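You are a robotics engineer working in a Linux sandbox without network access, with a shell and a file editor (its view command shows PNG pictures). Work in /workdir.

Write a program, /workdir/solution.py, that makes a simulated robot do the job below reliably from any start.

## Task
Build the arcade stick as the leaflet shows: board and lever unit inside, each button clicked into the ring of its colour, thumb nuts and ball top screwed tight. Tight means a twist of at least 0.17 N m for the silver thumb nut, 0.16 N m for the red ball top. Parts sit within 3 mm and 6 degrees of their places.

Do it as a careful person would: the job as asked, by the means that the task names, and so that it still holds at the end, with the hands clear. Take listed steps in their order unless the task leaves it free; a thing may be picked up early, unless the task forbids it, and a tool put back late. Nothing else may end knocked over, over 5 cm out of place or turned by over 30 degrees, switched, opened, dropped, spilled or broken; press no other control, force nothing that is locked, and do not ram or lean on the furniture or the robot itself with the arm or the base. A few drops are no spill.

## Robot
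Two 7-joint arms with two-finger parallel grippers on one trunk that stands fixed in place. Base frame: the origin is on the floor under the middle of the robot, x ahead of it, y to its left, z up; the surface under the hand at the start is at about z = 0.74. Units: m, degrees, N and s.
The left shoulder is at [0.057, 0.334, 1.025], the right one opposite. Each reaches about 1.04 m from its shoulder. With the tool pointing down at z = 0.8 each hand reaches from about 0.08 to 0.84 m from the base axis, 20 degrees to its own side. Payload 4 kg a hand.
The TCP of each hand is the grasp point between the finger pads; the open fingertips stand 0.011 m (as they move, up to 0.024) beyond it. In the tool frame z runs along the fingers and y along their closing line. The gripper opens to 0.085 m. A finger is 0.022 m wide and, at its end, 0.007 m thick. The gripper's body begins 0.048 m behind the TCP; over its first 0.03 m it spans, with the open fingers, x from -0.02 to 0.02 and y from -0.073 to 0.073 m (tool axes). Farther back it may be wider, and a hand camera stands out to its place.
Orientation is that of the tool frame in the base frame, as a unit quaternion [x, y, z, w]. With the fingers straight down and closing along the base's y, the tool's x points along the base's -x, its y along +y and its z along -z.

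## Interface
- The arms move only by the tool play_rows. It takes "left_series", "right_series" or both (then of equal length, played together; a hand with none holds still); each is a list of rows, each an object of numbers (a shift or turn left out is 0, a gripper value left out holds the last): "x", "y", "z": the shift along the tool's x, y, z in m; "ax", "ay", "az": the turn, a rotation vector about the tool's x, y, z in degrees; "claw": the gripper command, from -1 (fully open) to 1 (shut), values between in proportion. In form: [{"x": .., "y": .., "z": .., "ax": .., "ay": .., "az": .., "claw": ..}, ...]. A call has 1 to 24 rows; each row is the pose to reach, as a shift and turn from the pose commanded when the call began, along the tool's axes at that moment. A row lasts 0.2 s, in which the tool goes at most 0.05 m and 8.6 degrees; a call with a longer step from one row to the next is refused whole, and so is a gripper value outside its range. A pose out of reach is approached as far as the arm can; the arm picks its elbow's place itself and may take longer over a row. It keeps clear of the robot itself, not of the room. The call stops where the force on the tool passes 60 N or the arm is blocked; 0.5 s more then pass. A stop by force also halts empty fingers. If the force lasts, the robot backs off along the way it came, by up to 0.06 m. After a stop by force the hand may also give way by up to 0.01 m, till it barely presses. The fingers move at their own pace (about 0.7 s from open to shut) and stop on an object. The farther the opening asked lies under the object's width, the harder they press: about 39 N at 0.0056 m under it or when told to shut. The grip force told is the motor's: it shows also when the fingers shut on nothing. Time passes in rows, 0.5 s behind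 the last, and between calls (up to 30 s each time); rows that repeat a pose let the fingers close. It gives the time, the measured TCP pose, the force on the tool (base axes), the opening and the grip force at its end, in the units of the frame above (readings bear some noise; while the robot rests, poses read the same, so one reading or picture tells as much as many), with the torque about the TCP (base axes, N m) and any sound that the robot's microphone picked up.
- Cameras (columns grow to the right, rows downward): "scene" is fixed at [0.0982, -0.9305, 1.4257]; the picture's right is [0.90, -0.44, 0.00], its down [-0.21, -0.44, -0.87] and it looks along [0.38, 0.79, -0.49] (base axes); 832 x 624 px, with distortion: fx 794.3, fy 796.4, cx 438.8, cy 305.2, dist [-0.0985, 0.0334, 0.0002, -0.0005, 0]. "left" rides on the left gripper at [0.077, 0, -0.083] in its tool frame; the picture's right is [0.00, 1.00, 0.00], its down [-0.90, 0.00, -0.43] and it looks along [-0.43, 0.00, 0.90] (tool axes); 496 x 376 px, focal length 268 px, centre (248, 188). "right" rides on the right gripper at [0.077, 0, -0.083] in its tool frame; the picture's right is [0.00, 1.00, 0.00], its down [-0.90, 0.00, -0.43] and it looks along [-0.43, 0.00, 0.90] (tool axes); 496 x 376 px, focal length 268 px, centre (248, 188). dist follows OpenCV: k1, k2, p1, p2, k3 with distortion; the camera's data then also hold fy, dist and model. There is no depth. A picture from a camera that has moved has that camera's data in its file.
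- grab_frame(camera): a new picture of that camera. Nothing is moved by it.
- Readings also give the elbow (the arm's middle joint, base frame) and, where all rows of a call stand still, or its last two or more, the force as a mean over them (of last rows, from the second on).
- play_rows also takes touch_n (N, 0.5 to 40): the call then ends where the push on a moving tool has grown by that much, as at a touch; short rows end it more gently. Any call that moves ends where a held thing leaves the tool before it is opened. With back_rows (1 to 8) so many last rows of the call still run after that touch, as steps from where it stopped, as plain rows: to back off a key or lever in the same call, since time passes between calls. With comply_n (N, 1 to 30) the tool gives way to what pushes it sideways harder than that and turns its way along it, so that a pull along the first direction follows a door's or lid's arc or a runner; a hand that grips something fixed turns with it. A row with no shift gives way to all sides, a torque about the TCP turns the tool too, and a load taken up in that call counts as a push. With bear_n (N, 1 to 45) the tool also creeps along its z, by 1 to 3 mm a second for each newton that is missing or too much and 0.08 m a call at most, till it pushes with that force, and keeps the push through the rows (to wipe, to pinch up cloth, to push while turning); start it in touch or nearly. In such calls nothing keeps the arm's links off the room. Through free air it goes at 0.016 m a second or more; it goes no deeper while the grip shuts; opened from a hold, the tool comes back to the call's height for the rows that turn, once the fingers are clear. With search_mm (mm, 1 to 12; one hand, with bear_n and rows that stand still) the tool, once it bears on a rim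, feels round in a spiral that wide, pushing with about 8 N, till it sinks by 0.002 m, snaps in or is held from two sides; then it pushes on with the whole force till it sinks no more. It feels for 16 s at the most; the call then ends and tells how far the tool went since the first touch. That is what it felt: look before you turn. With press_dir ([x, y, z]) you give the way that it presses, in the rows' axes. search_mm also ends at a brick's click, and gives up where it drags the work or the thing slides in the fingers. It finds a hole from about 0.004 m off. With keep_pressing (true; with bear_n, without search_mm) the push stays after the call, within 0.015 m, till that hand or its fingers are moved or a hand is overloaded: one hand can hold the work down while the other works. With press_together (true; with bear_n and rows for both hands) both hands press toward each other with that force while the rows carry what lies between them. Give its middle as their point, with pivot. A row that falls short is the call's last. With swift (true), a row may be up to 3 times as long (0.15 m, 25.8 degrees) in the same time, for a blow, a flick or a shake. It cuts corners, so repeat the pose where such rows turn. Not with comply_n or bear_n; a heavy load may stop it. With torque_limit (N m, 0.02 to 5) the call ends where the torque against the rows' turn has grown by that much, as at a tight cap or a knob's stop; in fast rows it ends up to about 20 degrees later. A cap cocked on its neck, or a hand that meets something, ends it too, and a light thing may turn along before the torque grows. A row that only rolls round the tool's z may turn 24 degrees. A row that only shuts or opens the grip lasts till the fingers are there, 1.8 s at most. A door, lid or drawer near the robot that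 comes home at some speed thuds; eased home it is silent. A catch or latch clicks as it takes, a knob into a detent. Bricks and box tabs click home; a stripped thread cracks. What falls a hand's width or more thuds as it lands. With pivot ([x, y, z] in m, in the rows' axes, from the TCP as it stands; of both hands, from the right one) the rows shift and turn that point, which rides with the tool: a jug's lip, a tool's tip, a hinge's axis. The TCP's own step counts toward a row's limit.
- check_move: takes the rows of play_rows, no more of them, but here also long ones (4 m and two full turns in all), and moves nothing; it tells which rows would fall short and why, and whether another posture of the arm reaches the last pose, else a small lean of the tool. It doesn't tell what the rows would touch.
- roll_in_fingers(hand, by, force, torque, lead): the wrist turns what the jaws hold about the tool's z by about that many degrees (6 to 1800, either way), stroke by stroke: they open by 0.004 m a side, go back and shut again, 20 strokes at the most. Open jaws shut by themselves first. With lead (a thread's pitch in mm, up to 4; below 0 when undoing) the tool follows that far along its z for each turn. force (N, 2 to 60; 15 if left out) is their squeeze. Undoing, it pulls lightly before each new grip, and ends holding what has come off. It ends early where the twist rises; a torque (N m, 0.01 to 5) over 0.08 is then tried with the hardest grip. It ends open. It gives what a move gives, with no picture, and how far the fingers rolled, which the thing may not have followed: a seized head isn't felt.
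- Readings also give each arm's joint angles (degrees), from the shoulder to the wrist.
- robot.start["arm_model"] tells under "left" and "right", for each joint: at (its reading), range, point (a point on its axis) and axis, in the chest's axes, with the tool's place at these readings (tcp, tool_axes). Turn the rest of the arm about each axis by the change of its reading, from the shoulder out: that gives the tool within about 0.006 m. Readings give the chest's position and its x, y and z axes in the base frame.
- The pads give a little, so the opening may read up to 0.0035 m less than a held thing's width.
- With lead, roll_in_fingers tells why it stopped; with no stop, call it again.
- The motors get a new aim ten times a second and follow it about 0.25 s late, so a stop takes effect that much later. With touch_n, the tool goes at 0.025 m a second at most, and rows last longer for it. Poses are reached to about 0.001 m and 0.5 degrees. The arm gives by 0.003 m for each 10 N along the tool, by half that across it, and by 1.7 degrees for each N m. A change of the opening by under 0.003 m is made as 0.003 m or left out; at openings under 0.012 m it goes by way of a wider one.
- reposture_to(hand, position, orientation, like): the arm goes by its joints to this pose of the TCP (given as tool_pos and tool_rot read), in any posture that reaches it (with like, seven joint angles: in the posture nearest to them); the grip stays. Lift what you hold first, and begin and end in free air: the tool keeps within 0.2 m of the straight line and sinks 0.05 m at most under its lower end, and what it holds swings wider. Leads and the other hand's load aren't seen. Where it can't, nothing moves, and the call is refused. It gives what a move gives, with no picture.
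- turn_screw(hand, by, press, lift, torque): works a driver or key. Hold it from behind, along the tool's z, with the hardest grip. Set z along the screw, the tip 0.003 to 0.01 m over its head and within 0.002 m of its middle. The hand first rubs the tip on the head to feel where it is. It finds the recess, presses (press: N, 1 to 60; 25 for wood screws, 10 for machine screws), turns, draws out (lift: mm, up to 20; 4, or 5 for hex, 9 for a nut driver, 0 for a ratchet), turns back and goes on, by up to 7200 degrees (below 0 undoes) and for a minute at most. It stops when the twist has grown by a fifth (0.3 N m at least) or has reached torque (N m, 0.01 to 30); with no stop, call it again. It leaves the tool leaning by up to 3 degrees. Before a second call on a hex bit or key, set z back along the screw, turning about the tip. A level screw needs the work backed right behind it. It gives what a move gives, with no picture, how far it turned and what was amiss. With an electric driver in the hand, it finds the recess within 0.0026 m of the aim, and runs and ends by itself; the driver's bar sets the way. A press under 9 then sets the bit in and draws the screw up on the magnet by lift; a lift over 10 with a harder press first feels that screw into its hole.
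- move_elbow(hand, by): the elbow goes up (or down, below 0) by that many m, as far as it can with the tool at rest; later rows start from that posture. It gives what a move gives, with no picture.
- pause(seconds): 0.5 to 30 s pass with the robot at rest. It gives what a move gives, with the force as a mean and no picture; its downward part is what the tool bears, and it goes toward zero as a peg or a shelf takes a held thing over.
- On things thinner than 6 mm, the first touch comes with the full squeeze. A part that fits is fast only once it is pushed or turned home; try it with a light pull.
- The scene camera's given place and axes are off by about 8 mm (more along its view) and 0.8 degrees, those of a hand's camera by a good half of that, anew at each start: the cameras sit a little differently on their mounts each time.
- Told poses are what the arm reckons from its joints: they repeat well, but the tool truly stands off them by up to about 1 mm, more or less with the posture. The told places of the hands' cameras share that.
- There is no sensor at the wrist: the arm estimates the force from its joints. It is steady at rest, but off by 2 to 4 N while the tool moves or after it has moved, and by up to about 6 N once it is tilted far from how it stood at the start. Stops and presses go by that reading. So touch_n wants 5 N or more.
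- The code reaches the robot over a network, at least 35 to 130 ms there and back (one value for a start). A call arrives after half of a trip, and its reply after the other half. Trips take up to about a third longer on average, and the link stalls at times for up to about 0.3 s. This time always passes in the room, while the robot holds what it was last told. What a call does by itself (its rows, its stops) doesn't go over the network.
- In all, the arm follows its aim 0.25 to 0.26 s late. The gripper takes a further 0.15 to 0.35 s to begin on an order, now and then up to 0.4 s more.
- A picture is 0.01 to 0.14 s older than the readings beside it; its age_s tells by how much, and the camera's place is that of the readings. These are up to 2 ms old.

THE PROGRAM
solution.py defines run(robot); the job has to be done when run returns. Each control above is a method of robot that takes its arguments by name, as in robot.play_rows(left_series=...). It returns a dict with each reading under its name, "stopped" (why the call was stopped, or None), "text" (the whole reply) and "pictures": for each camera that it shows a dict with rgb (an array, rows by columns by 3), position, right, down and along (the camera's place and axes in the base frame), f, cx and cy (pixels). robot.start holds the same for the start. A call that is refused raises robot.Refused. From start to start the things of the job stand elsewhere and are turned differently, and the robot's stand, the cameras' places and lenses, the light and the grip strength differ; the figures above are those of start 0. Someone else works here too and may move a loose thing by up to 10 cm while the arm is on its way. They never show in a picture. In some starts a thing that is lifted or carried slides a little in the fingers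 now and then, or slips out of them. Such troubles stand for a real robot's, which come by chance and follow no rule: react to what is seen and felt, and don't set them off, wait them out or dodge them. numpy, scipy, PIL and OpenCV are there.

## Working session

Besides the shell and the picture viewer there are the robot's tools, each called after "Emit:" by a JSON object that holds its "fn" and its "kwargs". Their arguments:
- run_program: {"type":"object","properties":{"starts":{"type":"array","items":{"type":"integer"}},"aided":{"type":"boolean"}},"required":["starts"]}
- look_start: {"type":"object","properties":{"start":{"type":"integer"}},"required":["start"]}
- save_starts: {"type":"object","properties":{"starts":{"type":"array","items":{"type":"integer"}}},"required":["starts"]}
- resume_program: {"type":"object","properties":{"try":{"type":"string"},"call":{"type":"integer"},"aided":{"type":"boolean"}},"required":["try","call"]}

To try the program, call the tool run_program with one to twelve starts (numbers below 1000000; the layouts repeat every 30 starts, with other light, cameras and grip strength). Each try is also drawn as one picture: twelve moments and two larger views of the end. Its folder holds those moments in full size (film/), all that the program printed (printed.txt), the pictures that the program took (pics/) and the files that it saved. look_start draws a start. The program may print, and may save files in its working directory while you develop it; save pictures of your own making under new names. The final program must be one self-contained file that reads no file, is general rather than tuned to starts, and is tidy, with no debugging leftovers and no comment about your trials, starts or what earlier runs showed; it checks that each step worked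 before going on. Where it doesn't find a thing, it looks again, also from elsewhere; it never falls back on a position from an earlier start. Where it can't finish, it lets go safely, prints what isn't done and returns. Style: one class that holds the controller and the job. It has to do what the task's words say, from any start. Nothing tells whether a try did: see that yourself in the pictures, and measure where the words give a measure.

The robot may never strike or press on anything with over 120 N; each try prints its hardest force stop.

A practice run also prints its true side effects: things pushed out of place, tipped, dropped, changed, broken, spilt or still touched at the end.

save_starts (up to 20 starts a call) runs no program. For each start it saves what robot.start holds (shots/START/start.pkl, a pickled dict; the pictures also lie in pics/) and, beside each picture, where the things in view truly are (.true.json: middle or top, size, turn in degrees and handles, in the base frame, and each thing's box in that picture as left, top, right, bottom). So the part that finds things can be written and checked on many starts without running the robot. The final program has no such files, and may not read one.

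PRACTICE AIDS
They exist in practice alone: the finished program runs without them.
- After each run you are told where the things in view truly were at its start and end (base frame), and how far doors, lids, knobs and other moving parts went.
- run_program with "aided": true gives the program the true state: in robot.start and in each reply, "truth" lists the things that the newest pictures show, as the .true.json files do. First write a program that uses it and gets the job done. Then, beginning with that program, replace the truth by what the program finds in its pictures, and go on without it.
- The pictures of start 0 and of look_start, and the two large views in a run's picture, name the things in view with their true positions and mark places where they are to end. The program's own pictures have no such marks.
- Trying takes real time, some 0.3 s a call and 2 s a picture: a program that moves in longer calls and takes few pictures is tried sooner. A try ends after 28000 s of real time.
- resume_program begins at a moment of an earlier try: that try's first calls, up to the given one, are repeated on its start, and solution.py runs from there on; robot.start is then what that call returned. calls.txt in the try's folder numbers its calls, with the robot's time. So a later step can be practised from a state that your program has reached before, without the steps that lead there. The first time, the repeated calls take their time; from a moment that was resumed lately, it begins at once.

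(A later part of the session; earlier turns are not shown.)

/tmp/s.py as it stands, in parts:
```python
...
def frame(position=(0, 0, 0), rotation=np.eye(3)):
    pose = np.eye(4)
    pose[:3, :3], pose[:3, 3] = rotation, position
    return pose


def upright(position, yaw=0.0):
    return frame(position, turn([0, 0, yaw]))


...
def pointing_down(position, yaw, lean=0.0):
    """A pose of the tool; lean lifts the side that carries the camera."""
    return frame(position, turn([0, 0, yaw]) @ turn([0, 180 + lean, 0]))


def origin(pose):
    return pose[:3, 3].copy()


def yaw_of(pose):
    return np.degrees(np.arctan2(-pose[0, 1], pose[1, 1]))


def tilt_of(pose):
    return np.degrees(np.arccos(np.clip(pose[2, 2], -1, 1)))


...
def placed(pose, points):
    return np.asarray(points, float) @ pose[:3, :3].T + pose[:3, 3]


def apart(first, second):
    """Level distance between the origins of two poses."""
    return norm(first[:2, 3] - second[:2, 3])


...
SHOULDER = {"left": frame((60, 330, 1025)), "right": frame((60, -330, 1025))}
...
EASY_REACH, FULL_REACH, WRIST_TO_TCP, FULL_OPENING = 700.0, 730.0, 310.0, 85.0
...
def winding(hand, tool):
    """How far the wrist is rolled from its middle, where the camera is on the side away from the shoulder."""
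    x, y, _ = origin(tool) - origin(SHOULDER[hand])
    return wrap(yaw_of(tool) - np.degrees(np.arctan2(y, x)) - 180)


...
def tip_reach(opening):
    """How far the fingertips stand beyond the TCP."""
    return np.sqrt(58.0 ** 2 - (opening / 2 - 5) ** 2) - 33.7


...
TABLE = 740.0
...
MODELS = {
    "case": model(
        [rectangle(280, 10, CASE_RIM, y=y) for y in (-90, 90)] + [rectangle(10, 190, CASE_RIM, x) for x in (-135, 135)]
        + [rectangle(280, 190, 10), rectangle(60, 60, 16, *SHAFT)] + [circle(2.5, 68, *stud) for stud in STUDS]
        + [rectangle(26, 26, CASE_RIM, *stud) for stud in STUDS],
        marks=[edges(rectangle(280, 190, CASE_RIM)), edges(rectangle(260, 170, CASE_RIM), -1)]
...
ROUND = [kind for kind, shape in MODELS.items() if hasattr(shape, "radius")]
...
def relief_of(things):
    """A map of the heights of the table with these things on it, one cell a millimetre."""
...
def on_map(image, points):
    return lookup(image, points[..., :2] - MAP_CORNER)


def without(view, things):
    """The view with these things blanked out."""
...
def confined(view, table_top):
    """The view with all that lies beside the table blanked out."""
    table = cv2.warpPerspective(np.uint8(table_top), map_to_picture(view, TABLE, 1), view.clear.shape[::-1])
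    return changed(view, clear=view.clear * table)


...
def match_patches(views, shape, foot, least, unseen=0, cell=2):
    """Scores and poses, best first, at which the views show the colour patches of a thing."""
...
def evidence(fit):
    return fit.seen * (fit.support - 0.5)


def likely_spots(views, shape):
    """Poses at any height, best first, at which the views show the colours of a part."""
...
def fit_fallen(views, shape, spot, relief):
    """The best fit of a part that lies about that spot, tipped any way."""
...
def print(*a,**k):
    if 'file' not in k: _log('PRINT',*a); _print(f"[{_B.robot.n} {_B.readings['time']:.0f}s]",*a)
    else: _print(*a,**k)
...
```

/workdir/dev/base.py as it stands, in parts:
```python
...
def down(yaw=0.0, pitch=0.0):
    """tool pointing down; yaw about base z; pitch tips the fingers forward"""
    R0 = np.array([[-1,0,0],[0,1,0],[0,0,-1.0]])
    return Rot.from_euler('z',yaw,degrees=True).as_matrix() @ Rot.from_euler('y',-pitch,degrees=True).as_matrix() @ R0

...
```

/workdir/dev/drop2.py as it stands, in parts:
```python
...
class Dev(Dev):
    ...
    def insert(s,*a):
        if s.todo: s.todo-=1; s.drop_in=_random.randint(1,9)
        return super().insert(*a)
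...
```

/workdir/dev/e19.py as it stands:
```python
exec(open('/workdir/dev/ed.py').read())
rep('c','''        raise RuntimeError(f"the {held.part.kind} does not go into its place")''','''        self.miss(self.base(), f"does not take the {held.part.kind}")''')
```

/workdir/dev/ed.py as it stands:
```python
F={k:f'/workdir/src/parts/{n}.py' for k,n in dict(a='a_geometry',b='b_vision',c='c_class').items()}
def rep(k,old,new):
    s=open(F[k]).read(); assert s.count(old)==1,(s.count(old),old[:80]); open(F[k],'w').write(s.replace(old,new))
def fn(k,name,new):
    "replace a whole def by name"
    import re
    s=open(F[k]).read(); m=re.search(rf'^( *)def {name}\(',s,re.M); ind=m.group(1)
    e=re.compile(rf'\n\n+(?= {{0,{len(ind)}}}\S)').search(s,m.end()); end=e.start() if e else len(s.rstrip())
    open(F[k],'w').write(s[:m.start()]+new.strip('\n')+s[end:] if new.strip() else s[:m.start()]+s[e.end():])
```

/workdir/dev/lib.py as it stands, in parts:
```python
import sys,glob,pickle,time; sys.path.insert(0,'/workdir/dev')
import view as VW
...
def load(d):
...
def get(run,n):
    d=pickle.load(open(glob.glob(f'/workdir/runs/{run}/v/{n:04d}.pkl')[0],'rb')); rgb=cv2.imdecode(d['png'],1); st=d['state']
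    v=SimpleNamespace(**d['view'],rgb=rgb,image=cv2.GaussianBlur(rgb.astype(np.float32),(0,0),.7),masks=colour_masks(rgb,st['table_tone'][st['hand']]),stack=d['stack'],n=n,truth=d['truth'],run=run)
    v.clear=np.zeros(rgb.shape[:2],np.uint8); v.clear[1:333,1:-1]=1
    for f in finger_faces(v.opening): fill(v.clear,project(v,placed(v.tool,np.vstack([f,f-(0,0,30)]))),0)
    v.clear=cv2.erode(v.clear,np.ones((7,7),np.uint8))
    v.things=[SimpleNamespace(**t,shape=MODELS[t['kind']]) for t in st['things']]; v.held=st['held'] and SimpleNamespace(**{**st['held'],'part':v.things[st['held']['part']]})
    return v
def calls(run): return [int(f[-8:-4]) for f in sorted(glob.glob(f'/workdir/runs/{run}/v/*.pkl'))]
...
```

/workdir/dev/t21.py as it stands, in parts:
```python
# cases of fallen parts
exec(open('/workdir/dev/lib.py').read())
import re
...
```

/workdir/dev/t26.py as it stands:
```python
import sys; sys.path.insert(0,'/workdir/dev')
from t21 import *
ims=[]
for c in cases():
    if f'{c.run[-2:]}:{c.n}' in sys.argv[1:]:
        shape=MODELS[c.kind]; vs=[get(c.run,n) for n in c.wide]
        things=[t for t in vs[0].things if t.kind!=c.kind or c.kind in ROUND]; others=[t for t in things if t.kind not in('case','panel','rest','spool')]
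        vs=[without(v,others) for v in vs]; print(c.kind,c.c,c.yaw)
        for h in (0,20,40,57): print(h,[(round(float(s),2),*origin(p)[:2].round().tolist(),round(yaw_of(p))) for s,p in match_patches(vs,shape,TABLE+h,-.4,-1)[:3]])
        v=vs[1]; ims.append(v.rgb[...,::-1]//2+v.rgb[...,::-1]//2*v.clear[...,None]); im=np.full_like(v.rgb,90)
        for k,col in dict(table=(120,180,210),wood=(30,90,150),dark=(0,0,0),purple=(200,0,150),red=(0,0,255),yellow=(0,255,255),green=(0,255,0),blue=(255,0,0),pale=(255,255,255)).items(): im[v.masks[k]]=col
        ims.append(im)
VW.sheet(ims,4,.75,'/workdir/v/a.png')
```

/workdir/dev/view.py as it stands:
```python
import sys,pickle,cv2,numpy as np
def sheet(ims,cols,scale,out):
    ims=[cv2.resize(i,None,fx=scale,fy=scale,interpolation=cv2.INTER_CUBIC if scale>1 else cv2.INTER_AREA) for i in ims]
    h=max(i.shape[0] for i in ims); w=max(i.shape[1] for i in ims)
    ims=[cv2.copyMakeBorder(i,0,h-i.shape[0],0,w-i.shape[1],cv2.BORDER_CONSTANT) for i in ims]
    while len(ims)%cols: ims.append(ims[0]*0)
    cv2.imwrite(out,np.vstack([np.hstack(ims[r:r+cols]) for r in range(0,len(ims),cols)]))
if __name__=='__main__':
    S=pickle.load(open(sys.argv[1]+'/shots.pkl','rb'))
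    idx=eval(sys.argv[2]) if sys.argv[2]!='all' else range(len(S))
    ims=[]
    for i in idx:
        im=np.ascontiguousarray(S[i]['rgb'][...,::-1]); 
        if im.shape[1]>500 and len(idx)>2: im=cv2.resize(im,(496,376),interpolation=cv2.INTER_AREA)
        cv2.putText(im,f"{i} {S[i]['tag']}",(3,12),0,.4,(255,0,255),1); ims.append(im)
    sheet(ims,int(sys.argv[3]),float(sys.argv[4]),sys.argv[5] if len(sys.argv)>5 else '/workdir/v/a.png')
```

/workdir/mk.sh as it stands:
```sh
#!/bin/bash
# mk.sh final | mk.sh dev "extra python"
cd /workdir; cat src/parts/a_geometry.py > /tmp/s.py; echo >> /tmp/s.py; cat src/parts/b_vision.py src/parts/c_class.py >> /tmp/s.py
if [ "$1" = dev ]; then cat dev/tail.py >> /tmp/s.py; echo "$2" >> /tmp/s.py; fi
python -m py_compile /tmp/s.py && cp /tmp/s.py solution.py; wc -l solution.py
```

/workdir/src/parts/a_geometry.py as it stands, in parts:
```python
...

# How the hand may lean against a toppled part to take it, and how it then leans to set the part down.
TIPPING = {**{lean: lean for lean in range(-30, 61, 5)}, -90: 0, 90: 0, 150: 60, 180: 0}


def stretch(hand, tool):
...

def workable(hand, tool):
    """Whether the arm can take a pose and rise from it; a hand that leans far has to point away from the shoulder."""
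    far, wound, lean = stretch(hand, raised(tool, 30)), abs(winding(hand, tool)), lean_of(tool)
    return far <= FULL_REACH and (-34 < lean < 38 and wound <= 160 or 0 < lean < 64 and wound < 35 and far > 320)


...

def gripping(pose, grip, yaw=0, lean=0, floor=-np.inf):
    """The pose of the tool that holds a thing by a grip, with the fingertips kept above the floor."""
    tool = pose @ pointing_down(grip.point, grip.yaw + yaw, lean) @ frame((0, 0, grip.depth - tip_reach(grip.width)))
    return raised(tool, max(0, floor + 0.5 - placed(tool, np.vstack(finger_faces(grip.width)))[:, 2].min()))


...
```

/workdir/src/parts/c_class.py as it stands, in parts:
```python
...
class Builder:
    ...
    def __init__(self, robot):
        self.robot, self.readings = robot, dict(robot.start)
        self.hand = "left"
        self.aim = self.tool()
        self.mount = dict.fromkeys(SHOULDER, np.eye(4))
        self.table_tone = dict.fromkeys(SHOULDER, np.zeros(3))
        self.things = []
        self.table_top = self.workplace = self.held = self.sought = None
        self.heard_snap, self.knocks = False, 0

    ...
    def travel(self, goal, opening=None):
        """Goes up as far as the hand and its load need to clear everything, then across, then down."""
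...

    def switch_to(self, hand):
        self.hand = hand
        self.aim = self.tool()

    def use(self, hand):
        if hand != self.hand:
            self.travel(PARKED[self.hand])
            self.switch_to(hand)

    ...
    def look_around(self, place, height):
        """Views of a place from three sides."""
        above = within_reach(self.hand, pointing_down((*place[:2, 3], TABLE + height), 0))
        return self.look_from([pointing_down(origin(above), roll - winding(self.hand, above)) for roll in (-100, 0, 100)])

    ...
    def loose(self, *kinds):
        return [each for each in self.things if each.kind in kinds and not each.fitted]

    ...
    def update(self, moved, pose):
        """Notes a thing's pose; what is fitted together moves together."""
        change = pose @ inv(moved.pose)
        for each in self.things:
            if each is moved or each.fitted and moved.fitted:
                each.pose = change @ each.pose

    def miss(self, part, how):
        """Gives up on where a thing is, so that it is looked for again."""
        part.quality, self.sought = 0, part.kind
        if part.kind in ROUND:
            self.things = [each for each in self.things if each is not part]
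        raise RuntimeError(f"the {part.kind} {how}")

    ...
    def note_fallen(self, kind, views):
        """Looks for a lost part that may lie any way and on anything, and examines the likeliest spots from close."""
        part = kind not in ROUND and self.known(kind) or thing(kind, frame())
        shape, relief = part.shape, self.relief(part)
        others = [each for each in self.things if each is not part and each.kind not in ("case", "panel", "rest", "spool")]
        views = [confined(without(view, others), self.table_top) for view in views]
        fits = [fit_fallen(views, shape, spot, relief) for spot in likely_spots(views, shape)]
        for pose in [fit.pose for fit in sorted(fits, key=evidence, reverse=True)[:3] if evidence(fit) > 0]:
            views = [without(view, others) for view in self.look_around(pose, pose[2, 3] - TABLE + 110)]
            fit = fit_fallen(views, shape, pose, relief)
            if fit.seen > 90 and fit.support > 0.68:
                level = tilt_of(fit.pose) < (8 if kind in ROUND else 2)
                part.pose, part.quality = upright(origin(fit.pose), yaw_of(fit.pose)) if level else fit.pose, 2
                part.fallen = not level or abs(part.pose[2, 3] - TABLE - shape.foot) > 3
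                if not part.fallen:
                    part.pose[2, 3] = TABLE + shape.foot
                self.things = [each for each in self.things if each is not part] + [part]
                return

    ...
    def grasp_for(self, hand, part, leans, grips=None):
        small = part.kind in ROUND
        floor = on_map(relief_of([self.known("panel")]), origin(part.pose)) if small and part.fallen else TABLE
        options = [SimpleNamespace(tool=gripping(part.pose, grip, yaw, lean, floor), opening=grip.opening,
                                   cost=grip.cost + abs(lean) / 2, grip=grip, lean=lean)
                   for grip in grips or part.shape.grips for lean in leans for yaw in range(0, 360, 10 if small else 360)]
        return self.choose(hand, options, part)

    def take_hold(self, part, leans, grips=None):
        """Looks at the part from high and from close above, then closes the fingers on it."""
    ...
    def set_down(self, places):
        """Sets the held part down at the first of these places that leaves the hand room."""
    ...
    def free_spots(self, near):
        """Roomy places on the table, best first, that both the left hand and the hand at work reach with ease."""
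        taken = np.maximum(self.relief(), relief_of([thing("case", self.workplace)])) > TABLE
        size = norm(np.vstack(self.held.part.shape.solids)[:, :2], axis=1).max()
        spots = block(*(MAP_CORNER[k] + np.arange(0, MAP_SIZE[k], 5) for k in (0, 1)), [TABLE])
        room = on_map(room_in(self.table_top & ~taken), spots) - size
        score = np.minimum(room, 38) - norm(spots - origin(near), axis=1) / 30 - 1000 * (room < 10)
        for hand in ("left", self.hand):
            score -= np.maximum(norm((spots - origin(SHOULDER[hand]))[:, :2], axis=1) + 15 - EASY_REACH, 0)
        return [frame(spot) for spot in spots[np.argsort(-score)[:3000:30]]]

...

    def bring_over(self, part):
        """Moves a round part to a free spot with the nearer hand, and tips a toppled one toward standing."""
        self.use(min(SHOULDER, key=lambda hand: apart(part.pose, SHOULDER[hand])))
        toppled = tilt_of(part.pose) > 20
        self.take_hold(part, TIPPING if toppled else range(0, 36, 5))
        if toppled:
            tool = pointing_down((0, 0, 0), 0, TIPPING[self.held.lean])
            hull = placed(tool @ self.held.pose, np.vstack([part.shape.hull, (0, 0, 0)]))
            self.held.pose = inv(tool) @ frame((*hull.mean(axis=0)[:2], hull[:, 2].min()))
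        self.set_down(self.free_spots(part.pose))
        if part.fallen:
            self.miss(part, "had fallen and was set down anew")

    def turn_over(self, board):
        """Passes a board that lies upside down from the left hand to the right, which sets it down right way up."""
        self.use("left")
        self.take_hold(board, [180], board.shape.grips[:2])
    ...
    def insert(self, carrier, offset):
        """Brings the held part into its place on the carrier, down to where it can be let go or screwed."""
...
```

View /workdir/v/a.png

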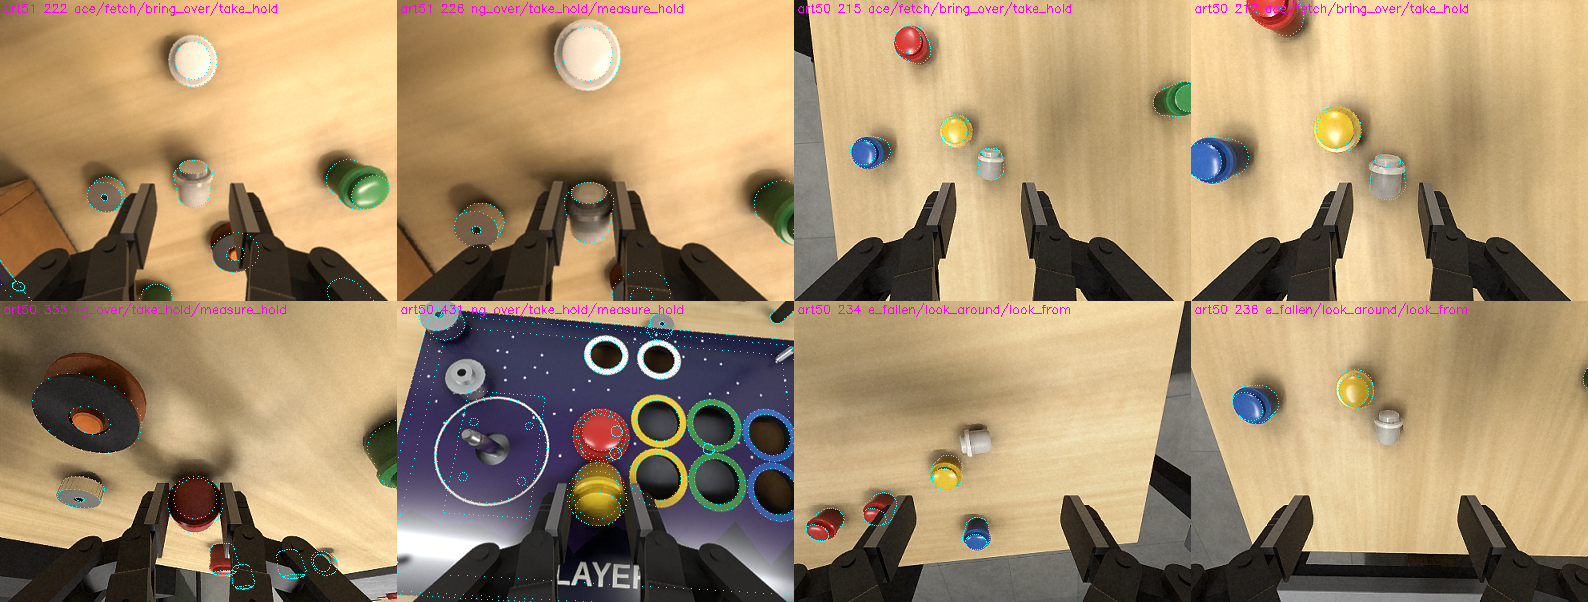

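```bash
cd /workdir && cat > dev/t27.py <<'E'
# t27.py RUN CALL kind : replay note_fallen on the three views after CALL
import sys; sys.path.insert(0,'/workdir/dev')
exec(open('/workdir/dev/lib.py').read())
run=sys.argv[1].replace('_','_start'); kind=sys.argv[3]; shape=MODELS[kind]; cs=[n for n in calls(run) if n>int(sys.argv[2])]
top=pickle.load(open(sorted(glob.glob(f'/workdir/runs/{run}/step*.pkl'))[0],'rb'))[1]['table_top']; N=int(sys.argv[4]) if len(sys.argv)>4 else 3
vs=[get(run,n) for n in cs[:N]]; things=[t for t in vs[0].things if t.kind!=kind or kind in ROUND]; relief=relief_of(things); others=[t for t in things if t.kind not in('case','panel','rest','spool')]
vs=[confined(without(v,others),top) for v in vs]; print(cs[:N])
for p in likely_spots(vs,shape):
    f=fit_fallen(vs,shape,p,relief); print(origin(p),origin(f.pose).round(),f't{tilt_of(f.pose):.0f} n{f.seen} s{f.support:.2f} ev{evidence(f):.0f}')
VW.sheet([v.rgb[...,::-1]//2+v.rgb[...,::-1]//2*v.clear[...,None] for v in vs],3,1 if N==3 else .7,'/workdir/v/a.png')
E
python dev/t27.py 028_51 79 nut; cp v/a.png v/b.png; python dev/t27.py 028_50 97 nut; python -c "
import cv2,numpy as np
cv2.imwrite('/workdir/v/a.png',np.vstack([cv2.imread('/workdir/v/b.png'),cv2.imread('/workdir/v/a.png')]))"
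```

```text
[82, 84, 86]
[438. 264. 780.] [442. 260. 784.] t38 n28 s0.71 ev6
[418.  68. 740.] [416.  65. 741.] t41 n14 s1.00 ev7
[432. 176. 740.] [432. 176. 740.] t0 n0 s0.00 ev-0
[436.  92. 760.] [437.  92. 760.] t5 n16 s0.88 ev6
[454. 118. 780.] [449. 119. 781.] t41 n16 s0.88 ev6
[468. 138. 797.] [466. 140. 801.] t45 n58 s0.69 ev11
[448. 192. 760.] [448. 192. 760.] t0 n0 s0.00 ev-0
[468. 334. 797.] [470. 336. 797.] t2 n150 s0.97 ev71
[100, 102, 104]
[576. 180. 740.] [576. 180. 740.] t0 n0 s0.00 ev-0
[768. 494. 740.] [760. 484. 732.] t30 n28 s0.68 ev5
[786.  74. 740.] [787.  76. 740.] t98 n25 s0.76 ev6
[772.  98. 760.] [774.  93. 777.] t89 n35 s0.80 ev11
[754. 476. 760.] [757. 470. 764.] t72 n43 s0.88 ev16
[472. 182. 740.] [472. 182. 740.] t0 n0 s0.00 ev-0
[742. 458. 780.] [739. 466. 790.] t108 n80 s0.65 ev12
[484. 204. 780.] [486. 197. 786.] t36 n42 s0.62 ev5
```

View /workdir/v/a.png

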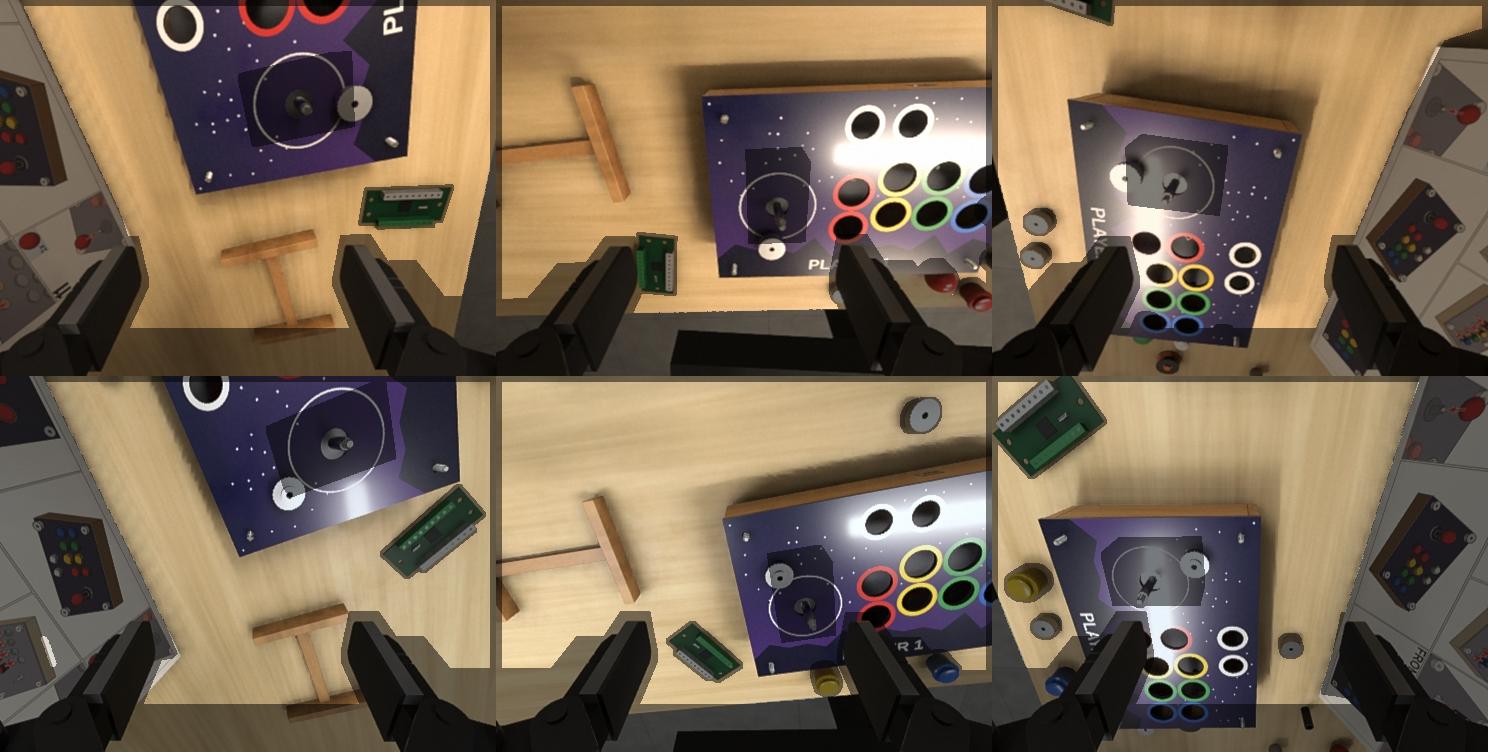

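```bash
cd /workdir && cat > dev/e20.py <<'E'
exec(open('/workdir/dev/ed.py').read())
rep('a','''
# How the hand may lean against a toppled part to take it, and how it then leans to set the part down.
TIPPING = {**{lean: lean for lean in range(-30, 61, 5)}, -90: 0, 90: 0, 150: 60, 180: 0}
''','')
rep('a','''def gripping(''','''def size_of(shape):
    return norm(np.vstack(shape.solids)[:, :2], axis=1).max()


def gripping(''')
fn('b','likely_spots','''
def likely_spots(views, shape, relief):
    """Poses on the table or on other things, best first, at which the views show the colours of a part."""
    matches = [match for height in (0, 20, 40, 57) for match in match_patches(views, shape, TABLE + height, -0.4, -1)]
    spots = []
    for _, pose in sorted(matches, key=lambda match: -match[0]):
        borne = abs(pose[2, 3] - on_map(relief, origin(pose))) < 16 + size_of(shape) / 3
        if borne and all(apart(pose, other) > 20 for other in spots):
            spots.append(pose)
    return spots[:10]
''')
rep('c','''        others = [each for each in self.things if each is not part and each.kind not in ("case", "panel", "rest", "spool")]
''','''        others = self.loose("board", "lever", "leaflet") + [each for each in self.things if each.kind in ROUND]
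        others = [each for each in others if each is not part]
''')
rep('c','likely_spots(views, shape)]','likely_spots(views, shape, relief)]')
rep('c','''        size = norm(np.vstack(self.held.part.shape.solids)[:, :2], axis=1).max()
''','')
rep('c','spots) - size\n','spots) - size_of(self.held.part.shape)\n')
fn('c','bring_over','''
    def bring_over(self, part):
        """Moves a round part to a free spot with the nearer hand, and tips a toppled one toward standing."""
        self.use(min(SHOULDER, key=lambda hand: apart(part.pose, SHOULDER[hand])))
        toppled = tilt_of(part.pose) > 20
        self.take_hold(part, range(-175, 181, 5) if toppled else range(0, 36, 5))
        if toppled:
            tool = pointing_down((0, 0, 0), 0, np.clip(self.held.lean, -30, 60))
            hull = placed(tool @ self.held.pose, np.vstack([part.shape.hull, (0, 0, 0)]))
            self.held.pose = inv(tool) @ frame((*hull.mean(axis=0)[:2], hull[:, 2].min()))
        self.set_down(self.free_spots(part.pose))
        if toppled:
            self.straighten_arm()
        if part.fallen:
            self.miss(part, "had fallen and was set down anew")
''')
rep('c','''    def switch_to(self''','''    def straighten_arm(self):
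        """Takes the arm back to the posture that it began in, and the hand back over where it was."""
        position, orientation, like = (self.robot.start[f"{self.hand}_{name}"]
                                       for name in ("tool_pos", "tool_rot", "joint angles"))
        back, home = (pointing_down(place, 0) for place in ((*self.aim[:2, 3], TABLE + 200), 1000 * np.array(position)))
        self.travel(unwound(self.hand, home), FULL_OPENING)
        self.readings.update(self.robot.reposture_to(hand=self.hand, position=position, orientation=orientation, like=like))
        self.aim = self.tool()
        self.travel(unwound(self.hand, back))

    def switch_to(self''')
rep('a','''def workable(''','''def unwound(hand, tool, roll=0):
    """The tool pointing down at the same place, with the wrist rolled that far from its middle."""
    return pointing_down(origin(tool), yaw_of(tool) - winding(hand, tool) + roll)


def workable(''')
rep('c','''pointing_down(origin(above), roll - winding(self.hand, above))''','''unwound(self.hand, above, roll)''')
E
python dev/e20.py; sed -i 's/likely_spots(vs,shape)/likely_spots(vs,shape,relief)/; s/others=\[t for t in things if t.kind not in(.case.,.panel.,.rest.,.spool.)\]/others=[t for t in things if t.kind in ROUND or t.kind in("board","lever","leaflet") and not t.fitted]/' dev/t24.py dev/t27.py; python dev/t27.py 028_50 97 nut; W=140 ./lg 028_51 86 96 FIT | sort -k18 | awk '{print $1,$(NF-8),$(NF-7),$(NF-6),$(NF-2),$NF}' | sort -k6 -r | head -3; python dev/t24.py
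```

```text
[100, 102, 104]
[580. 286. 797.] [579. 287. 811.] t178 n252 s0.85 ev89
[768. 494. 740.] [760. 484. 732.] t30 n28 s0.68 ev5
[786.  74. 740.] [787.  76. 740.] t98 n25 s0.76 ev6
[772.  98. 760.] [774.  93. 777.] t89 n35 s0.80 ev11
[754. 476. 760.] [757. 470. 764.] t72 n43 s0.88 ev16
[484. 204. 780.] [486. 197. 786.] t36 n42 s0.62 ev5
[454. 168. 740.] [454. 168. 740.] t0 n0 s0.00 ev-0
[784. 510. 740.] [790. 507. 744.] t70 n64 s0.83 ev21
[544. 306. 797.] [546. 306. 796.] t100 n112 s0.30 ev-22
[704. 170. 760.] [705. 164. 746.] t53 n77 s0.74 ev19
93 at [472.92 335.6 n sup
93 at [470.47 335.6 n sup
93 at [470.46 334.12 n sup
7_31 331 cover t0 z71 spot[4] k0 ev16 | e4.2 t1 n99 s0.75 2s BAD
6_t0 67 lever t0 z40 spot[0] k0 ev178 | e5.1 t17 n377 s0.20 2s BAD
6_32 44 lever t68 z39 MISSED spot[5] of 10
6_35 43 lever t85 z46 spot[1] k5 ev-44 | e10.9 t20 n416 s0.22 2s BAD
6_38 43 lever t0 z40 spot[0] k0 ev181 | e6.1 t16 n394 s0.16 2s BAD
7_31 87 nut t0 z6 spot[0] k1 ev66 | e0.6 t1 n252 s0.97 3s ok
7_31 114 nut t0 z68 spot[0] k1 ev94 | e0.7 t1 n252 s0.97 3s ok
7_31 139 nut t0 z68 spot[1] k1 ev57 | e0.7 t1 n252 s0.95 3s ok
7_41 145 nut t0 z63 MISSED spot[] of 10
6_31 177 panel t0 z70 MISSED spot[] of 10
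6_38 121 panel t0 z54 MISSED spot[] of 10
7_41 234 red bu t0 z72 MISSED spot[] of 10
49 of 58
```

```bash
cd /workdir && python dev/t27.py 028_51 86 nut | grep -E "^\[4[67].\. 33"; sed -i 's/others=\[t for t in things if t.kind not in(.case.,.panel.,.rest.,.spool.)\]/others=[t for t in things if t.kind in ROUND or t.kind in("board","lever","leaflet") and not t.fitted]/' dev/t26.py; python dev/t26.py 41:145 41:234
```

```text
[472. 336. 797.] [470. 336. 798.] t4 n252 s0.85 ev88
nut [560. 327. 803.] 26.0
0 [(0.44, 378.0, 106.0, 0), (0.4, 390.0, -52.0, 0), (0.39, 368.0, 378.0, 0)]
20 [(0.41, 394.0, 110.0, 0), (0.37, 410.0, -34.0, 0), (0.3, 382.0, 314.0, 0)]
40 [(0.41, 410.0, 114.0, 0), (0.33, 432.0, -14.0, 0), (0.31, 354.0, 96.0, 0)]
57 [(0.34, 414.0, 230.0, 0), (0.34, 420.0, 118.0, 0), (0.32, 374.0, 110.0, 0)]
red button [562. 220. 812.] -180.0
0 [(0.27, 586.0, 278.0, 0), (-0.0, 426.0, 68.0, 0), (-0.0, 866.0, 80.0, 0)]
20 [(0.22, 592.0, 266.0, 0), (0.01, 468.0, 170.0, 0), (-0.0, 848.0, 86.0, 0)]
40 [(0.34, 598.0, 254.0, 0), (0.02, 478.0, 162.0, 0), (-0.0, 832.0, 92.0, 0)]
57 [(0.42, 600.0, 246.0, 0), (-0.0, 818.0, 96.0, 0), (-0.0, 508.0, 138.0, 0)]
```

View /workdir/v/a.png

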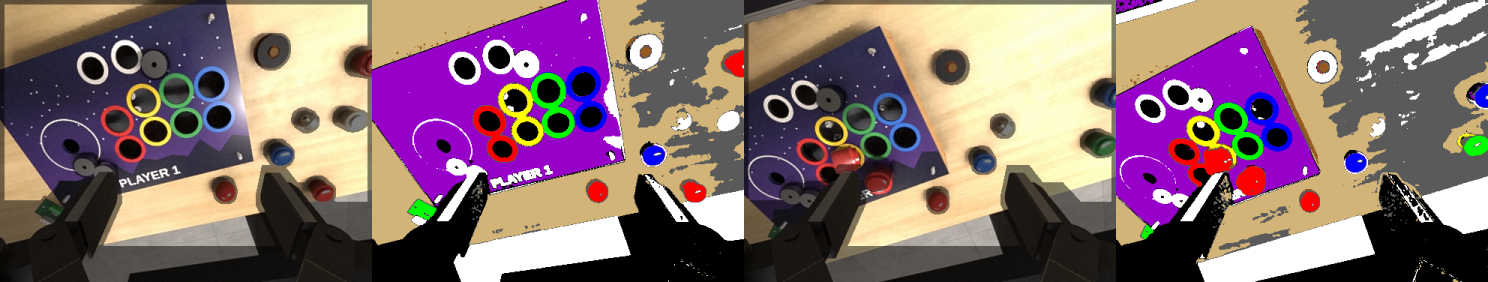

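```bash
cd /workdir && cat > dev/e21.py <<'E'
exec(open('/workdir/dev/ed.py').read())
fn('a','grip','''
def grip(width, height, depth, x=0.0, y=0.0, yaw=0.0, slack=14.0, cost=0.0, roll=0.0):
    """Where the pads hold a part, by what depth the fingertips pass that point, and how far they open for it."""
    return SimpleNamespace(width=width, point=(x, y, height), depth=depth, yaw=yaw, roll=roll, opening=width + slack,
                           cost=cost)
''')
rep('a','''    tool = pose @ pointing_down(grip.point, grip.yaw + yaw, lean) @ frame((0, 0, grip.depth - tip_reach(grip.width)))
''','''    tool = (pose @ pointing_down(grip.point, grip.yaw + yaw, lean)
            @ upright((0, 0, grip.depth - tip_reach(grip.width)), grip.roll))
''')
rep('c','''        toppled = tilt_of(part.pose) > 20
        self.take_hold(part, range(-175, 181, 5) if toppled else range(0, 36, 5))
''','''        toppled, length = tilt_of(part.pose) > 20, part.shape.hull[:, 2].max()
        leans, endwise = range(-175, 181, 5) if toppled else range(0, 36, 5), None
        if toppled and not self.grasp_for(self.hand, part, leans):
            leans, endwise = [90], [grip(length - 1, length / 2, 5, roll=90)]
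        self.take_hold(part, leans, endwise)
''')
rep('c','''0, np.clip(self.held.lean, -30, 60))''','''0, 0 if endwise else np.clip(self.held.lean, -30, 60))''')
E
python dev/e21.py; sed -i 's/_random.randint(1,9)/_random.randint(2,9)/' dev/drop2.py
./mk.sh dev "$(cat dev/drop2.py)
STEPS=[1,2,3,7,9,10,17,18,19]; DROPS={3:1,7:1,9:1,10:1,17:.5,18:1,19:.7}"; python - <<'E'
import pickle,glob
for r in (41,50,55):
    for f in sorted(glob.glob(f'/workdir/runs/028_start{r}/v/*.pkl'))[-1:]:
        print(r,[(t['name'][:14],t['centre'],t['tilt'],t['foot_top_z']) for t in pickle.load(open(f,'rb'))['truth'] if any(k in t['name'] for k in('ball','cover','washer','lever'))])
E
```

```text
1413 solution.py
41 [('lever unit', [0.6, 0.36, 0.79], 0, [0.75, 0.83]), ('shaft cover', [0.6, 0.36, 0.806], 0, [0.791, 0.82]), ('dust washer', [0.6, 0.36, 0.798], 0, [0.797, 0.799])]
50 [('lever unit', [0.538, 0.258, 0.79], 0, [0.75, 0.83]), ('shaft cover', [0.538, 0.258, 0.806], 0, [0.791, 0.82]), ('dust washer', [0.538, 0.259, 0.798], 0, [0.797, 0.799])]
55 [('lever unit', [0.573, 0.276, 0.79], 0, [0.75, 0.83]), ('shaft cover', [0.573, 0.276, 0.806], 0, [0.791, 0.82]), ('dust washer', [0.572, 0.277, 0.798], 0, [0.797, 0.799])]
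```

Emit:
{"fn": "run_program", "kwargs": {"starts": [50,51,55,58], "aided": true}}

```text
start 50: the program ran to its end; ended at 1908 s after 1094 calls; force stops 0; side effects: fight red2 on the floor; picture: runs/029_start50/film.png
truly, at the start (base frame, m): arcade stick case middle [0.559, 0.182, 0.774], turned -81.0 degrees; encoder board middle [0.426, 0.375, 0.745], turned 39.0 degrees; lever unit middle [0.383, 0.523, 0.78], turned -29.0 degrees; top panel middle [0.575, 0.511, 0.764], turned -82.0 degrees; shaft cover middle [0.762, 0.03, 0.754], turned 46.0 degrees; dust washer middle [0.587, -0.01, 0.754], turned -64.0 degrees; silver thumb nut middle [0.394, 0.144, 0.746], turned 85.0 degrees; silver thumb nut middle [0.707, 0.158, 0.746], turned 118.0 degrees; silver thumb nut middle [0.52, -0.037, 0.746], turned -23.0 degrees; silver thumb nut middle [0.396, 0.284, 0.746], turned -132.0 degrees; red arcade button middle [0.497, -0.219, 0.755], turned 61.0 degrees; yellow arcade button middle [0.389, 0.21, 0.755], turned 99.0 degrees; green arcade button middle [0.68, -0.126, 0.755], turned -141.0 degrees; blue arcade button middle [0.406, 0.056, 0.755], turned -124.0 degrees; red arcade button middle [0.477, -0.146, 0.755], turned 5.0 degrees; yellow arcade button middle [0.544, -0.303, 0.755], turned -178.0 degrees
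truly, at the end (base frame, m): arcade stick case middle [0.559, 0.182, 0.774], turned -81.0 degrees; encoder board middle [0.426, 0.375, 0.745], turned 39.0 degrees; lever unit middle [0.539, 0.258, 0.79], turned -81.0 degrees; top panel middle [0.559, 0.182, 0.794], turned -81.0 degrees; shaft cover middle [0.539, 0.258, 0.806], turned 68.0 degrees; dust washer middle [0.658, -0.065, 0.741], turned -86.0 degrees; silver thumb nut middle [0.395, 0.141, 0.746], turned 82.0 degrees; silver thumb nut middle [0.707, 0.158, 0.746], turned 118.0 degrees; silver thumb nut middle [0.52, -0.037, 0.746], turned -23.0 degrees; silver thumb nut middle [0.616, 0.316, 0.803], turned -173.0 degrees; red arcade button middle [0.564, 0.191, 0.792], turned 101.0 degrees; yellow arcade button middle [0.393, 0.257, 0.756], turned -86.0 degrees; green arcade button middle [0.68, -0.126, 0.755], turned -141.0 degrees; blue arcade button middle [0.406, 0.056, 0.755], turned -124.0 degrees; yellow arcade button middle [0.544, -0.303, 0.755], turned -178.0 degrees; green arcade button middle [0.765, -0.262, 0.755], turned 44.0 degrees

start 51: the program ran to its end; ended at 2266 s after 1419 calls; force stops 0; side effects: none; picture: runs/029_start51/film.png
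truly, at the start (base frame, m): arcade stick case middle [0.526, 0.257, 0.774], turned -83.0 degrees; encoder board middle [0.375, 0.471, 0.745], turned 177.0 degrees; lever unit middle [0.344, 0.626, 0.78], turned -25.0 degrees; top panel middle [0.531, 0.562, 0.764], turned -79.0 degrees; shaft cover middle [0.607, -0.21, 0.754], turned -128.0 degrees; dust washer middle [0.543, -0.011, 0.754], turned -114.0 degrees; silver thumb nut middle [0.364, 0.286, 0.746], turned 103.0 degrees; silver thumb nut middle [0.348, 0.163, 0.746], turned 90.0 degrees; silver thumb nut middle [0.613, 0.076, 0.746], turned -23.0 degrees; silver thumb nut middle [0.355, 0.218, 0.746], turned -173.0 degrees; red arcade button middle [0.369, 0.037, 0.755], turned -83.0 degrees; yellow arcade button middle [0.466, -0.106, 0.755], turned 1.0 degrees; green arcade button middle [0.498, 0.068, 0.755], turned -8.0 degrees; blue arcade button middle [0.426, 0.027, 0.755], turned -175.0 degrees; red arcade button middle [0.444, -0.286, 0.755], turned -41.0 degrees; yellow arcade button middle [0.504, -0.202, 0.755], turned 93.0 degrees
truly, at the end (base frame, m): arcade stick case middle [0.526, 0.257, 0.774], turned -83.0 degrees; encoder board middle [0.375, 0.471, 0.745], turned 177.0 degrees; lever unit middle [0.509, 0.334, 0.79], turned -83.0 degrees; top panel middle [0.527, 0.258, 0.794], turned -83.0 degrees; shaft cover middle [0.51, 0.334, 0.806], turned -29.0 degrees; dust washer middle [0.51, 0.334, 0.798], turned 47.0 degrees; silver thumb nut middle [0.589, 0.388, 0.803], turned -129.0 degrees; silver thumb nut middle [0.348, 0.163, 0.746], turned 90.0 degrees; silver thumb nut middle [0.355, 0.218, 0.746], turned -173.0 degrees; red arcade button middle [0.404, 0.106, 0.755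], turned -80.0 degrees; yellow arcade button middle [0.101, 0.173, 0.062], turned 126.0 degrees; green arcade button middle [0.498, 0.068, 0.755], turned -8.0 degrees; blue arcade button middle [0.426, 0.027, 0.755], turned -175.0 degrees; red arcade button middle [0.444, -0.286, 0.755], turned -41.0 degrees; yellow arcade button middle [0.55, 0.229, 0.792], turned 130.0 degrees; blue arcade button middle [0.85, 0.039, 0.755], turned -87.0 degrees

start 55: the program ran to its end; ended at 1527 s after 820 calls; force stops 0; side effects: none; picture: runs/029_start55/film.png
truly, at the start (base frame, m): arcade stick case middle [0.587, 0.199, 0.774], turned -85.0 degrees; encoder board middle [0.398, 0.51, 0.745], turned 169.0 degrees; lever unit middle [0.37, 0.642, 0.78], turned -47.0 degrees; top panel middle [0.571, 0.512, 0.764], turned -81.0 degrees; shaft cover middle [0.587, -0.313, 0.754], turned -108.0 degrees; dust washer middle [0.68, -0.01, 0.754], turned -82.0 degrees; silver thumb nut middle [0.441, 0.288, 0.746], turned -175.0 degrees; silver thumb nut middle [0.374, 0.278, 0.746], turned -22.0 degrees; silver thumb nut middle [0.499, -0.043, 0.746], turned 46.0 degrees; silver thumb nut middle [0.503, -0.209, 0.746], turned -98.0 degrees; red arcade button middle [0.407, 0.114, 0.755], turned 4.0 degrees; yellow arcade button middle [0.467, -0.153, 0.755], turned 109.0 degrees; green arcade button middle [0.668, -0.072, 0.755], turned -153.0 degrees; blue arcade button middle [0.535, -0.331, 0.755], turned 99.0 degrees; red arcade button middle [0.395, 0.223, 0.755], turned 37.0 degrees; yellow arcade button middle [0.454, 0.028, 0.755], turned 78.0 degrees
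truly, at the end (base frame, m): arcade stick case middle [0.587, 0.199, 0.774], turned -85.0 degrees; encoder board middle [0.398, 0.51, 0.745], turned 169.0 degrees; lever unit middle [0.572, 0.276, 0.79], turned -86.0 degrees; top panel middle [0.587, 0.2, 0.794], turned -85.0 degrees; shaft cover middle [0.573, 0.277, 0.806], turned -39.0 degrees; dust washer middle [0.573, 0.277, 0.798], turned 34.0 degrees; silver thumb nut middle [0.448, 0.288, 0.746], turned -175.0 degrees; silver thumb nut middle [0.654, 0.329, 0.803], turned 117.0 degrees; silver thumb nut middle [0.499, -0.043, 0.746], turned 46.0 degrees; silver thumb nut middle [0.503, -0.209, 0.746], turned -98.0 degrees; red arcade button middle [0.407, 0.114, 0.755], turned 4.0 degrees; yellow arcade button middle [0.467, -0.153, 0.755], turned 109.0 degrees; green arcade button middle [0.668, -0.072, 0.755], turned -153.0 degrees; blue arcade button middle [0.535, -0.331, 0.755], turned 99.0 degrees; red arcade button middle [0.592, 0.209, 0.792], turned 58.0 degrees; yellow arcade button middle [0.61, 0.171, 0.792], turned 73.0 degrees

start 58: the program ran to its end; ended at 1115 s after 606 calls; force stops 0; side effects: none; picture: runs/029_start58/film.png
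truly, at the start (base frame, m): arcade stick case middle [0.56, 0.223, 0.774], turned -93.0 degrees; encoder board middle [0.409, 0.455, 0.745], turned -89.0 degrees; lever unit middle [0.406, 0.633, 0.78], turned -75.0 degrees; top panel middle [0.584, 0.546, 0.764], turned -82.0 degrees; shaft cover middle [0.393, 0.026, 0.754], turned 57.0 degrees; dust washer middle [0.664, 0.036, 0.754], turned -75.0 degrees; silver thumb nut middle [0.397, 0.219, 0.746], turned -116.0 degrees; silver thumb nut middle [0.406, 0.091, 0.746], turned -119.0 degrees; silver thumb nut middle [0.415, 0.272, 0.746], turned 83.0 degrees; silver thumb nut middle [0.692, 0.257, 0.746], turned -180.0 degrees; red arcade button middle [0.546, -0.068, 0.755], turned 158.0 degrees; yellow arcade button middle [0.521, -0.188, 0.755], turned 149.0 degrees; green arcade button middle [0.463, -0.284, 0.755], turned -89.0 degrees; blue arcade button middle [0.45, -0.113, 0.755], turned -78.0 degrees; red arcade button middle [0.394, -0.101, 0.755], turned 95.0 degrees; yellow arcade button middle [0.389, -0.26, 0.755], turned 39.0 degrees
truly, at the end (base frame, m): arcade stick case middle [0.56, 0.223, 0.774], turned -93.0 degrees; encoder board middle [0.409, 0.455, 0.745], turned -89.0 degrees; top panel middle [0.56, 0.223, 0.794], turned -93.0 degrees; shaft cover middle [0.556, 0.301, 0.806], turned 93.0 degrees; dust washer middle [0.556, 0.301, 0.798], turned -57.0 degrees; silver thumb nut middle [0.426, 0.252, 0.746], turned -66.0 degrees; silver thumb nut middle [0.406, 0.091, 0.746], turned -119.0 degrees; silver thumb nut middle [0.644, 0.341, 0.803], turned -56.0 degrees; silver thumb nut middle [0.692, 0.257, 0.746], turned -180.0 degrees; yellow arcade button middle [0.579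, 0.191, 0.792], turned -171.0 degrees; green arcade button middle [0.463, -0.284, 0.755], turned -89.0 degrees; blue arcade button middle [0.45, -0.113, 0.755], turned -78.0 degrees; red arcade button middle [0.567, 0.231, 0.792], turned 176.0 degrees; yellow arcade button middle [0.497, -0.457, 0.756], turned 33.0 degrees; green arcade button middle [0.557, 0.007, 0.755], turned 133.0 degrees; blue arcade button middle [0.595, -0.134, 0.755], turned -174.0 degrees
```

```bash
cd /workdir && W=110 ./rs 029 | uniq -f1 -c | sed 's/^ *1 //'
```

```text
== 029_start50/l
77 nut SLIP.
91 F nut [397. 282. 740.] tilt 0 False [([.396, .282, .746], 0)]
149 => ok nut 170
161 white SLIP.
175 F white [683. -50. 752.] tilt 84 True []
196 white anew.
209 F white [664. -5. 740.] tilt 0 False []
216 white is not where it was.
230 F white [752. -12. 740.] tilt 0 False []
250 => ok white 200
261 red SLIP.
291 F red none []
310 => ok red 103
321 yellow SLIP.
336 F yellow [378. 249. 755.] tilt 85 True [([.393, .248, .756], 83)]
345 yellow sits askew in the fingers.
      8 345 re is no room to set the yellow down.
345 => FAIL yellow the trouble does not pass
378 washer did not come between the fingers as it should.
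392 F washer [593. -39. 742.] tilt 0 True [([.593, -.039, .743], 6)]
404 washer SLIP.
419 F washer [ 629. -106. 740.] tilt 0 True [([.629, -.106, .741], 0)]
428 washer did not come between the fingers as it should.
442 F washer [628. -83. 740.] tilt 0 True [([.628, -.083, .741], 0)]
451 washer did not come between the fingers as it should.
466 F washer [634. -83. 740.] tilt 0 True [([.634, -.083, .741], 0)]
475 washer did not come between the fingers as it should.
490 F washer [637. -82. 740.] tilt 0 True [([.637, -.083, .741], 0)]
499 washer did not come between the fingers as it should.
513 F washer [638. -55. 740.] tilt 0 True [([.638, -.056, .741], 0)]
522 washer did not come between the fingers as it should.
537 F washer [648. -61. 740.] tilt 0 True [([.648, -.062, .741], 0)]
546 washer did not come between the fingers as it should.
561 F washer [658. -65. 740.] tilt 0 True [([.658, -.065, .741], 0)]
570 washer did not come between the fingers as it should.
584 F washer [658. -64. 740.] tilt 0 True [([.658, -.064, .741], 0)]
593 washer did not come between the fingers as it should.
593 => FAIL washer the trouble does not pass
623 ball SLIP.
637 F ball [552. 106. 789.] tilt 15 True []
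682 panel does not take the ball.
697 ball is not where it was.
712 F ball [443. -11. 742.] tilt 13 True []
759 panel does not take the ball.
778 ball sits askew in the fingers.
      5 839 panel does not take the ball.
1083 => FAIL ball the trouble does not pass
1092 PRINT The arcade stick is built.
== 029_start51/l
79 nut SLIP.
93 F nut [451. 360. 796.] tilt 14 True [([.451, .362, .803], 180)]
102 nut sits askew in the fingers.
196 => ok nut 231
207 white SLIP.
222 F white [605. 116. 751.] tilt 82 True []
      9 222 re is no room to take the white.
279 => FAIL white the trouble does not pass
290 red SLIP.
      6 341 panel does not take the red.
632 red is not where it was.
647 F red [405. 106. 740.] tilt 0 False [([.404, .106, .755], 0)]
      2 691 panel does not take the red.
746 => FAIL red the trouble does not pass
765 yellow SLIP.
794 F yellow none []
814 => ok yellow 106
826 cover SLIP.
840 F cover [573. -6. 740.] tilt 0 False [([.572, -.006, .754], 0)]
861 => ok cover 79
872 washer SLIP.
887 F washer [576. -9. 741.] tilt 0 True [([.576, -.009, .743], 5)]
909 => ok washer 80
926 F ball [498. 261. 791.] tilt 21 True [([.527, .258, .794], 0)]
945 ball anew.
958 F ball [369. 287. 742.] tilt 16 True []
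969 ball SLIP.
983 F ball [399. 350. 741.] tilt 13 True []
995 left hand was held up on its way.
      7 1054 panel does not take the ball.
1409 => FAIL ball the trouble does not pass
1417 PRINT The arcade stick is built.
== 029_start55/l
78 nut SLIP.
92 F nut [388. 295. 753.] tilt 179 True []
111 nut anew.
124 F nut [392. 303. 753.] tilt 179 True [([.392, .303, .746], 180)]
143 nut anew.
156 F nut [391. 298. 753.] tilt 179 True []
174 nut anew.
187 F nut [394. 299. 752.] tilt 179 True [([.393, .299, .746], 180)]
206 nut anew.
219 F nut [391. 299. 753.] tilt 179 True [([.39, .299, .746], 180)]
238 nut anew.
251 F nut [395. 303. 753.] tilt 179 True [([.394, .303, .746], 180)]
270 nut anew.
283 F nut [390. 296. 753.] tilt 180 True []
294 nut SLIP.
309 F nut [388. 298. 740.] tilt 0 False [([.387, .299, .746], 0)]
365 => ok nut 625
377 white SLIP.
392 F white [635. 92. 798.] tilt 0 True []
412 => ok white 71
424 red SLIP.
439 F red [592. 215. 791.] tilt 37 True [([.587, .199, .774], 0), ([.587, .2, .794], 0), ([.593, .207, .803], 
458 red anew.
471 F red [436. 216. 740.] tilt 0 False [([.435, .216, .755], 0)]
491 => ok red 139
503 yellow SLIP.
517 F yellow [535. 102. 797.] tilt 0 True [([.535, .103, .812], 0)]
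537 => ok yellow 67
547 cover SLIP.
561 F cover [ 522. -187. 747.] tilt 90 True [([.515, -.173, .747], 90), ([.503, -.209, .746], 0)]
575 cover SLIP.
589 F cover [475. -96. 747.] tilt 94 True [([.468, -.084, .747], 90)]
609 cover anew.
622 F cover [469. -98. 740.] tilt 0 False [([.469, -.098, .754], 0)]
653 => ok cover 212
664 washer SLIP.
678 F washer [561. 174. 797.] tilt 0 True [([.56, .174, .798], 180)]
687 washer did not come between the fingers as it should.
701 F washer [558. 188. 797.] tilt 0 True [([.557, .188, .798], 180)]
710 washer did not come between the fingers as it should.
724 F washer [562. 178. 797.] tilt 0 True [([.562, .178, .798], 180)]
733 washer did not come between the fingers as it should.
747 F washer [562. 182. 797.] tilt 0 True [([.561, .182, .798], 180)]
769 => ok washer 199
816 PRINT The arcade stick is built.
== 029_start58/l
37 lever sits askew in the fingers.
103 nut SLIP.
117 F nut [396. 282. 740.] tilt 0 False [([.395, .282, .746], 0)]
172 => ok nut 165
183 white SLIP.
198 F white [426. 163. 770.] tilt 180 True []
216 white anew.
229 F white [390. 182. 751.] tilt 83 True []
248 white anew.
261 F white [630. -27. 740.] tilt 0 False []
281 => ok white 213
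293 red SLIP.
308 F red [578. 119. 797.] tilt 53 True [([.569, .112, .804], 128)]
317 red did not come between the fingers as it should.
332 F red [560. 105. 814.] tilt 129 True [([.569, .111, .804], 128)]
350 red anew.
363 F red [467. -12. 740.] tilt 0 False [([.466, -.012, .755], 0)]
383 => ok red 196
394 yellow SLIP.
424 F yellow none []
444 => ok yellow 104
455 cover SLIP.
470 F cover [409. 38. 740.] tilt 0 False [([.408, .037, .754], 0)]
491 => ok cover 72
502 washer SLIP.
517 F washer [586. 243. 803.] tilt 16 True [([.586, .242, .804], 18), ([.567, .231, .792], 0)]
539 => ok washer 77
603 PRINT The arcade stick is built.
```

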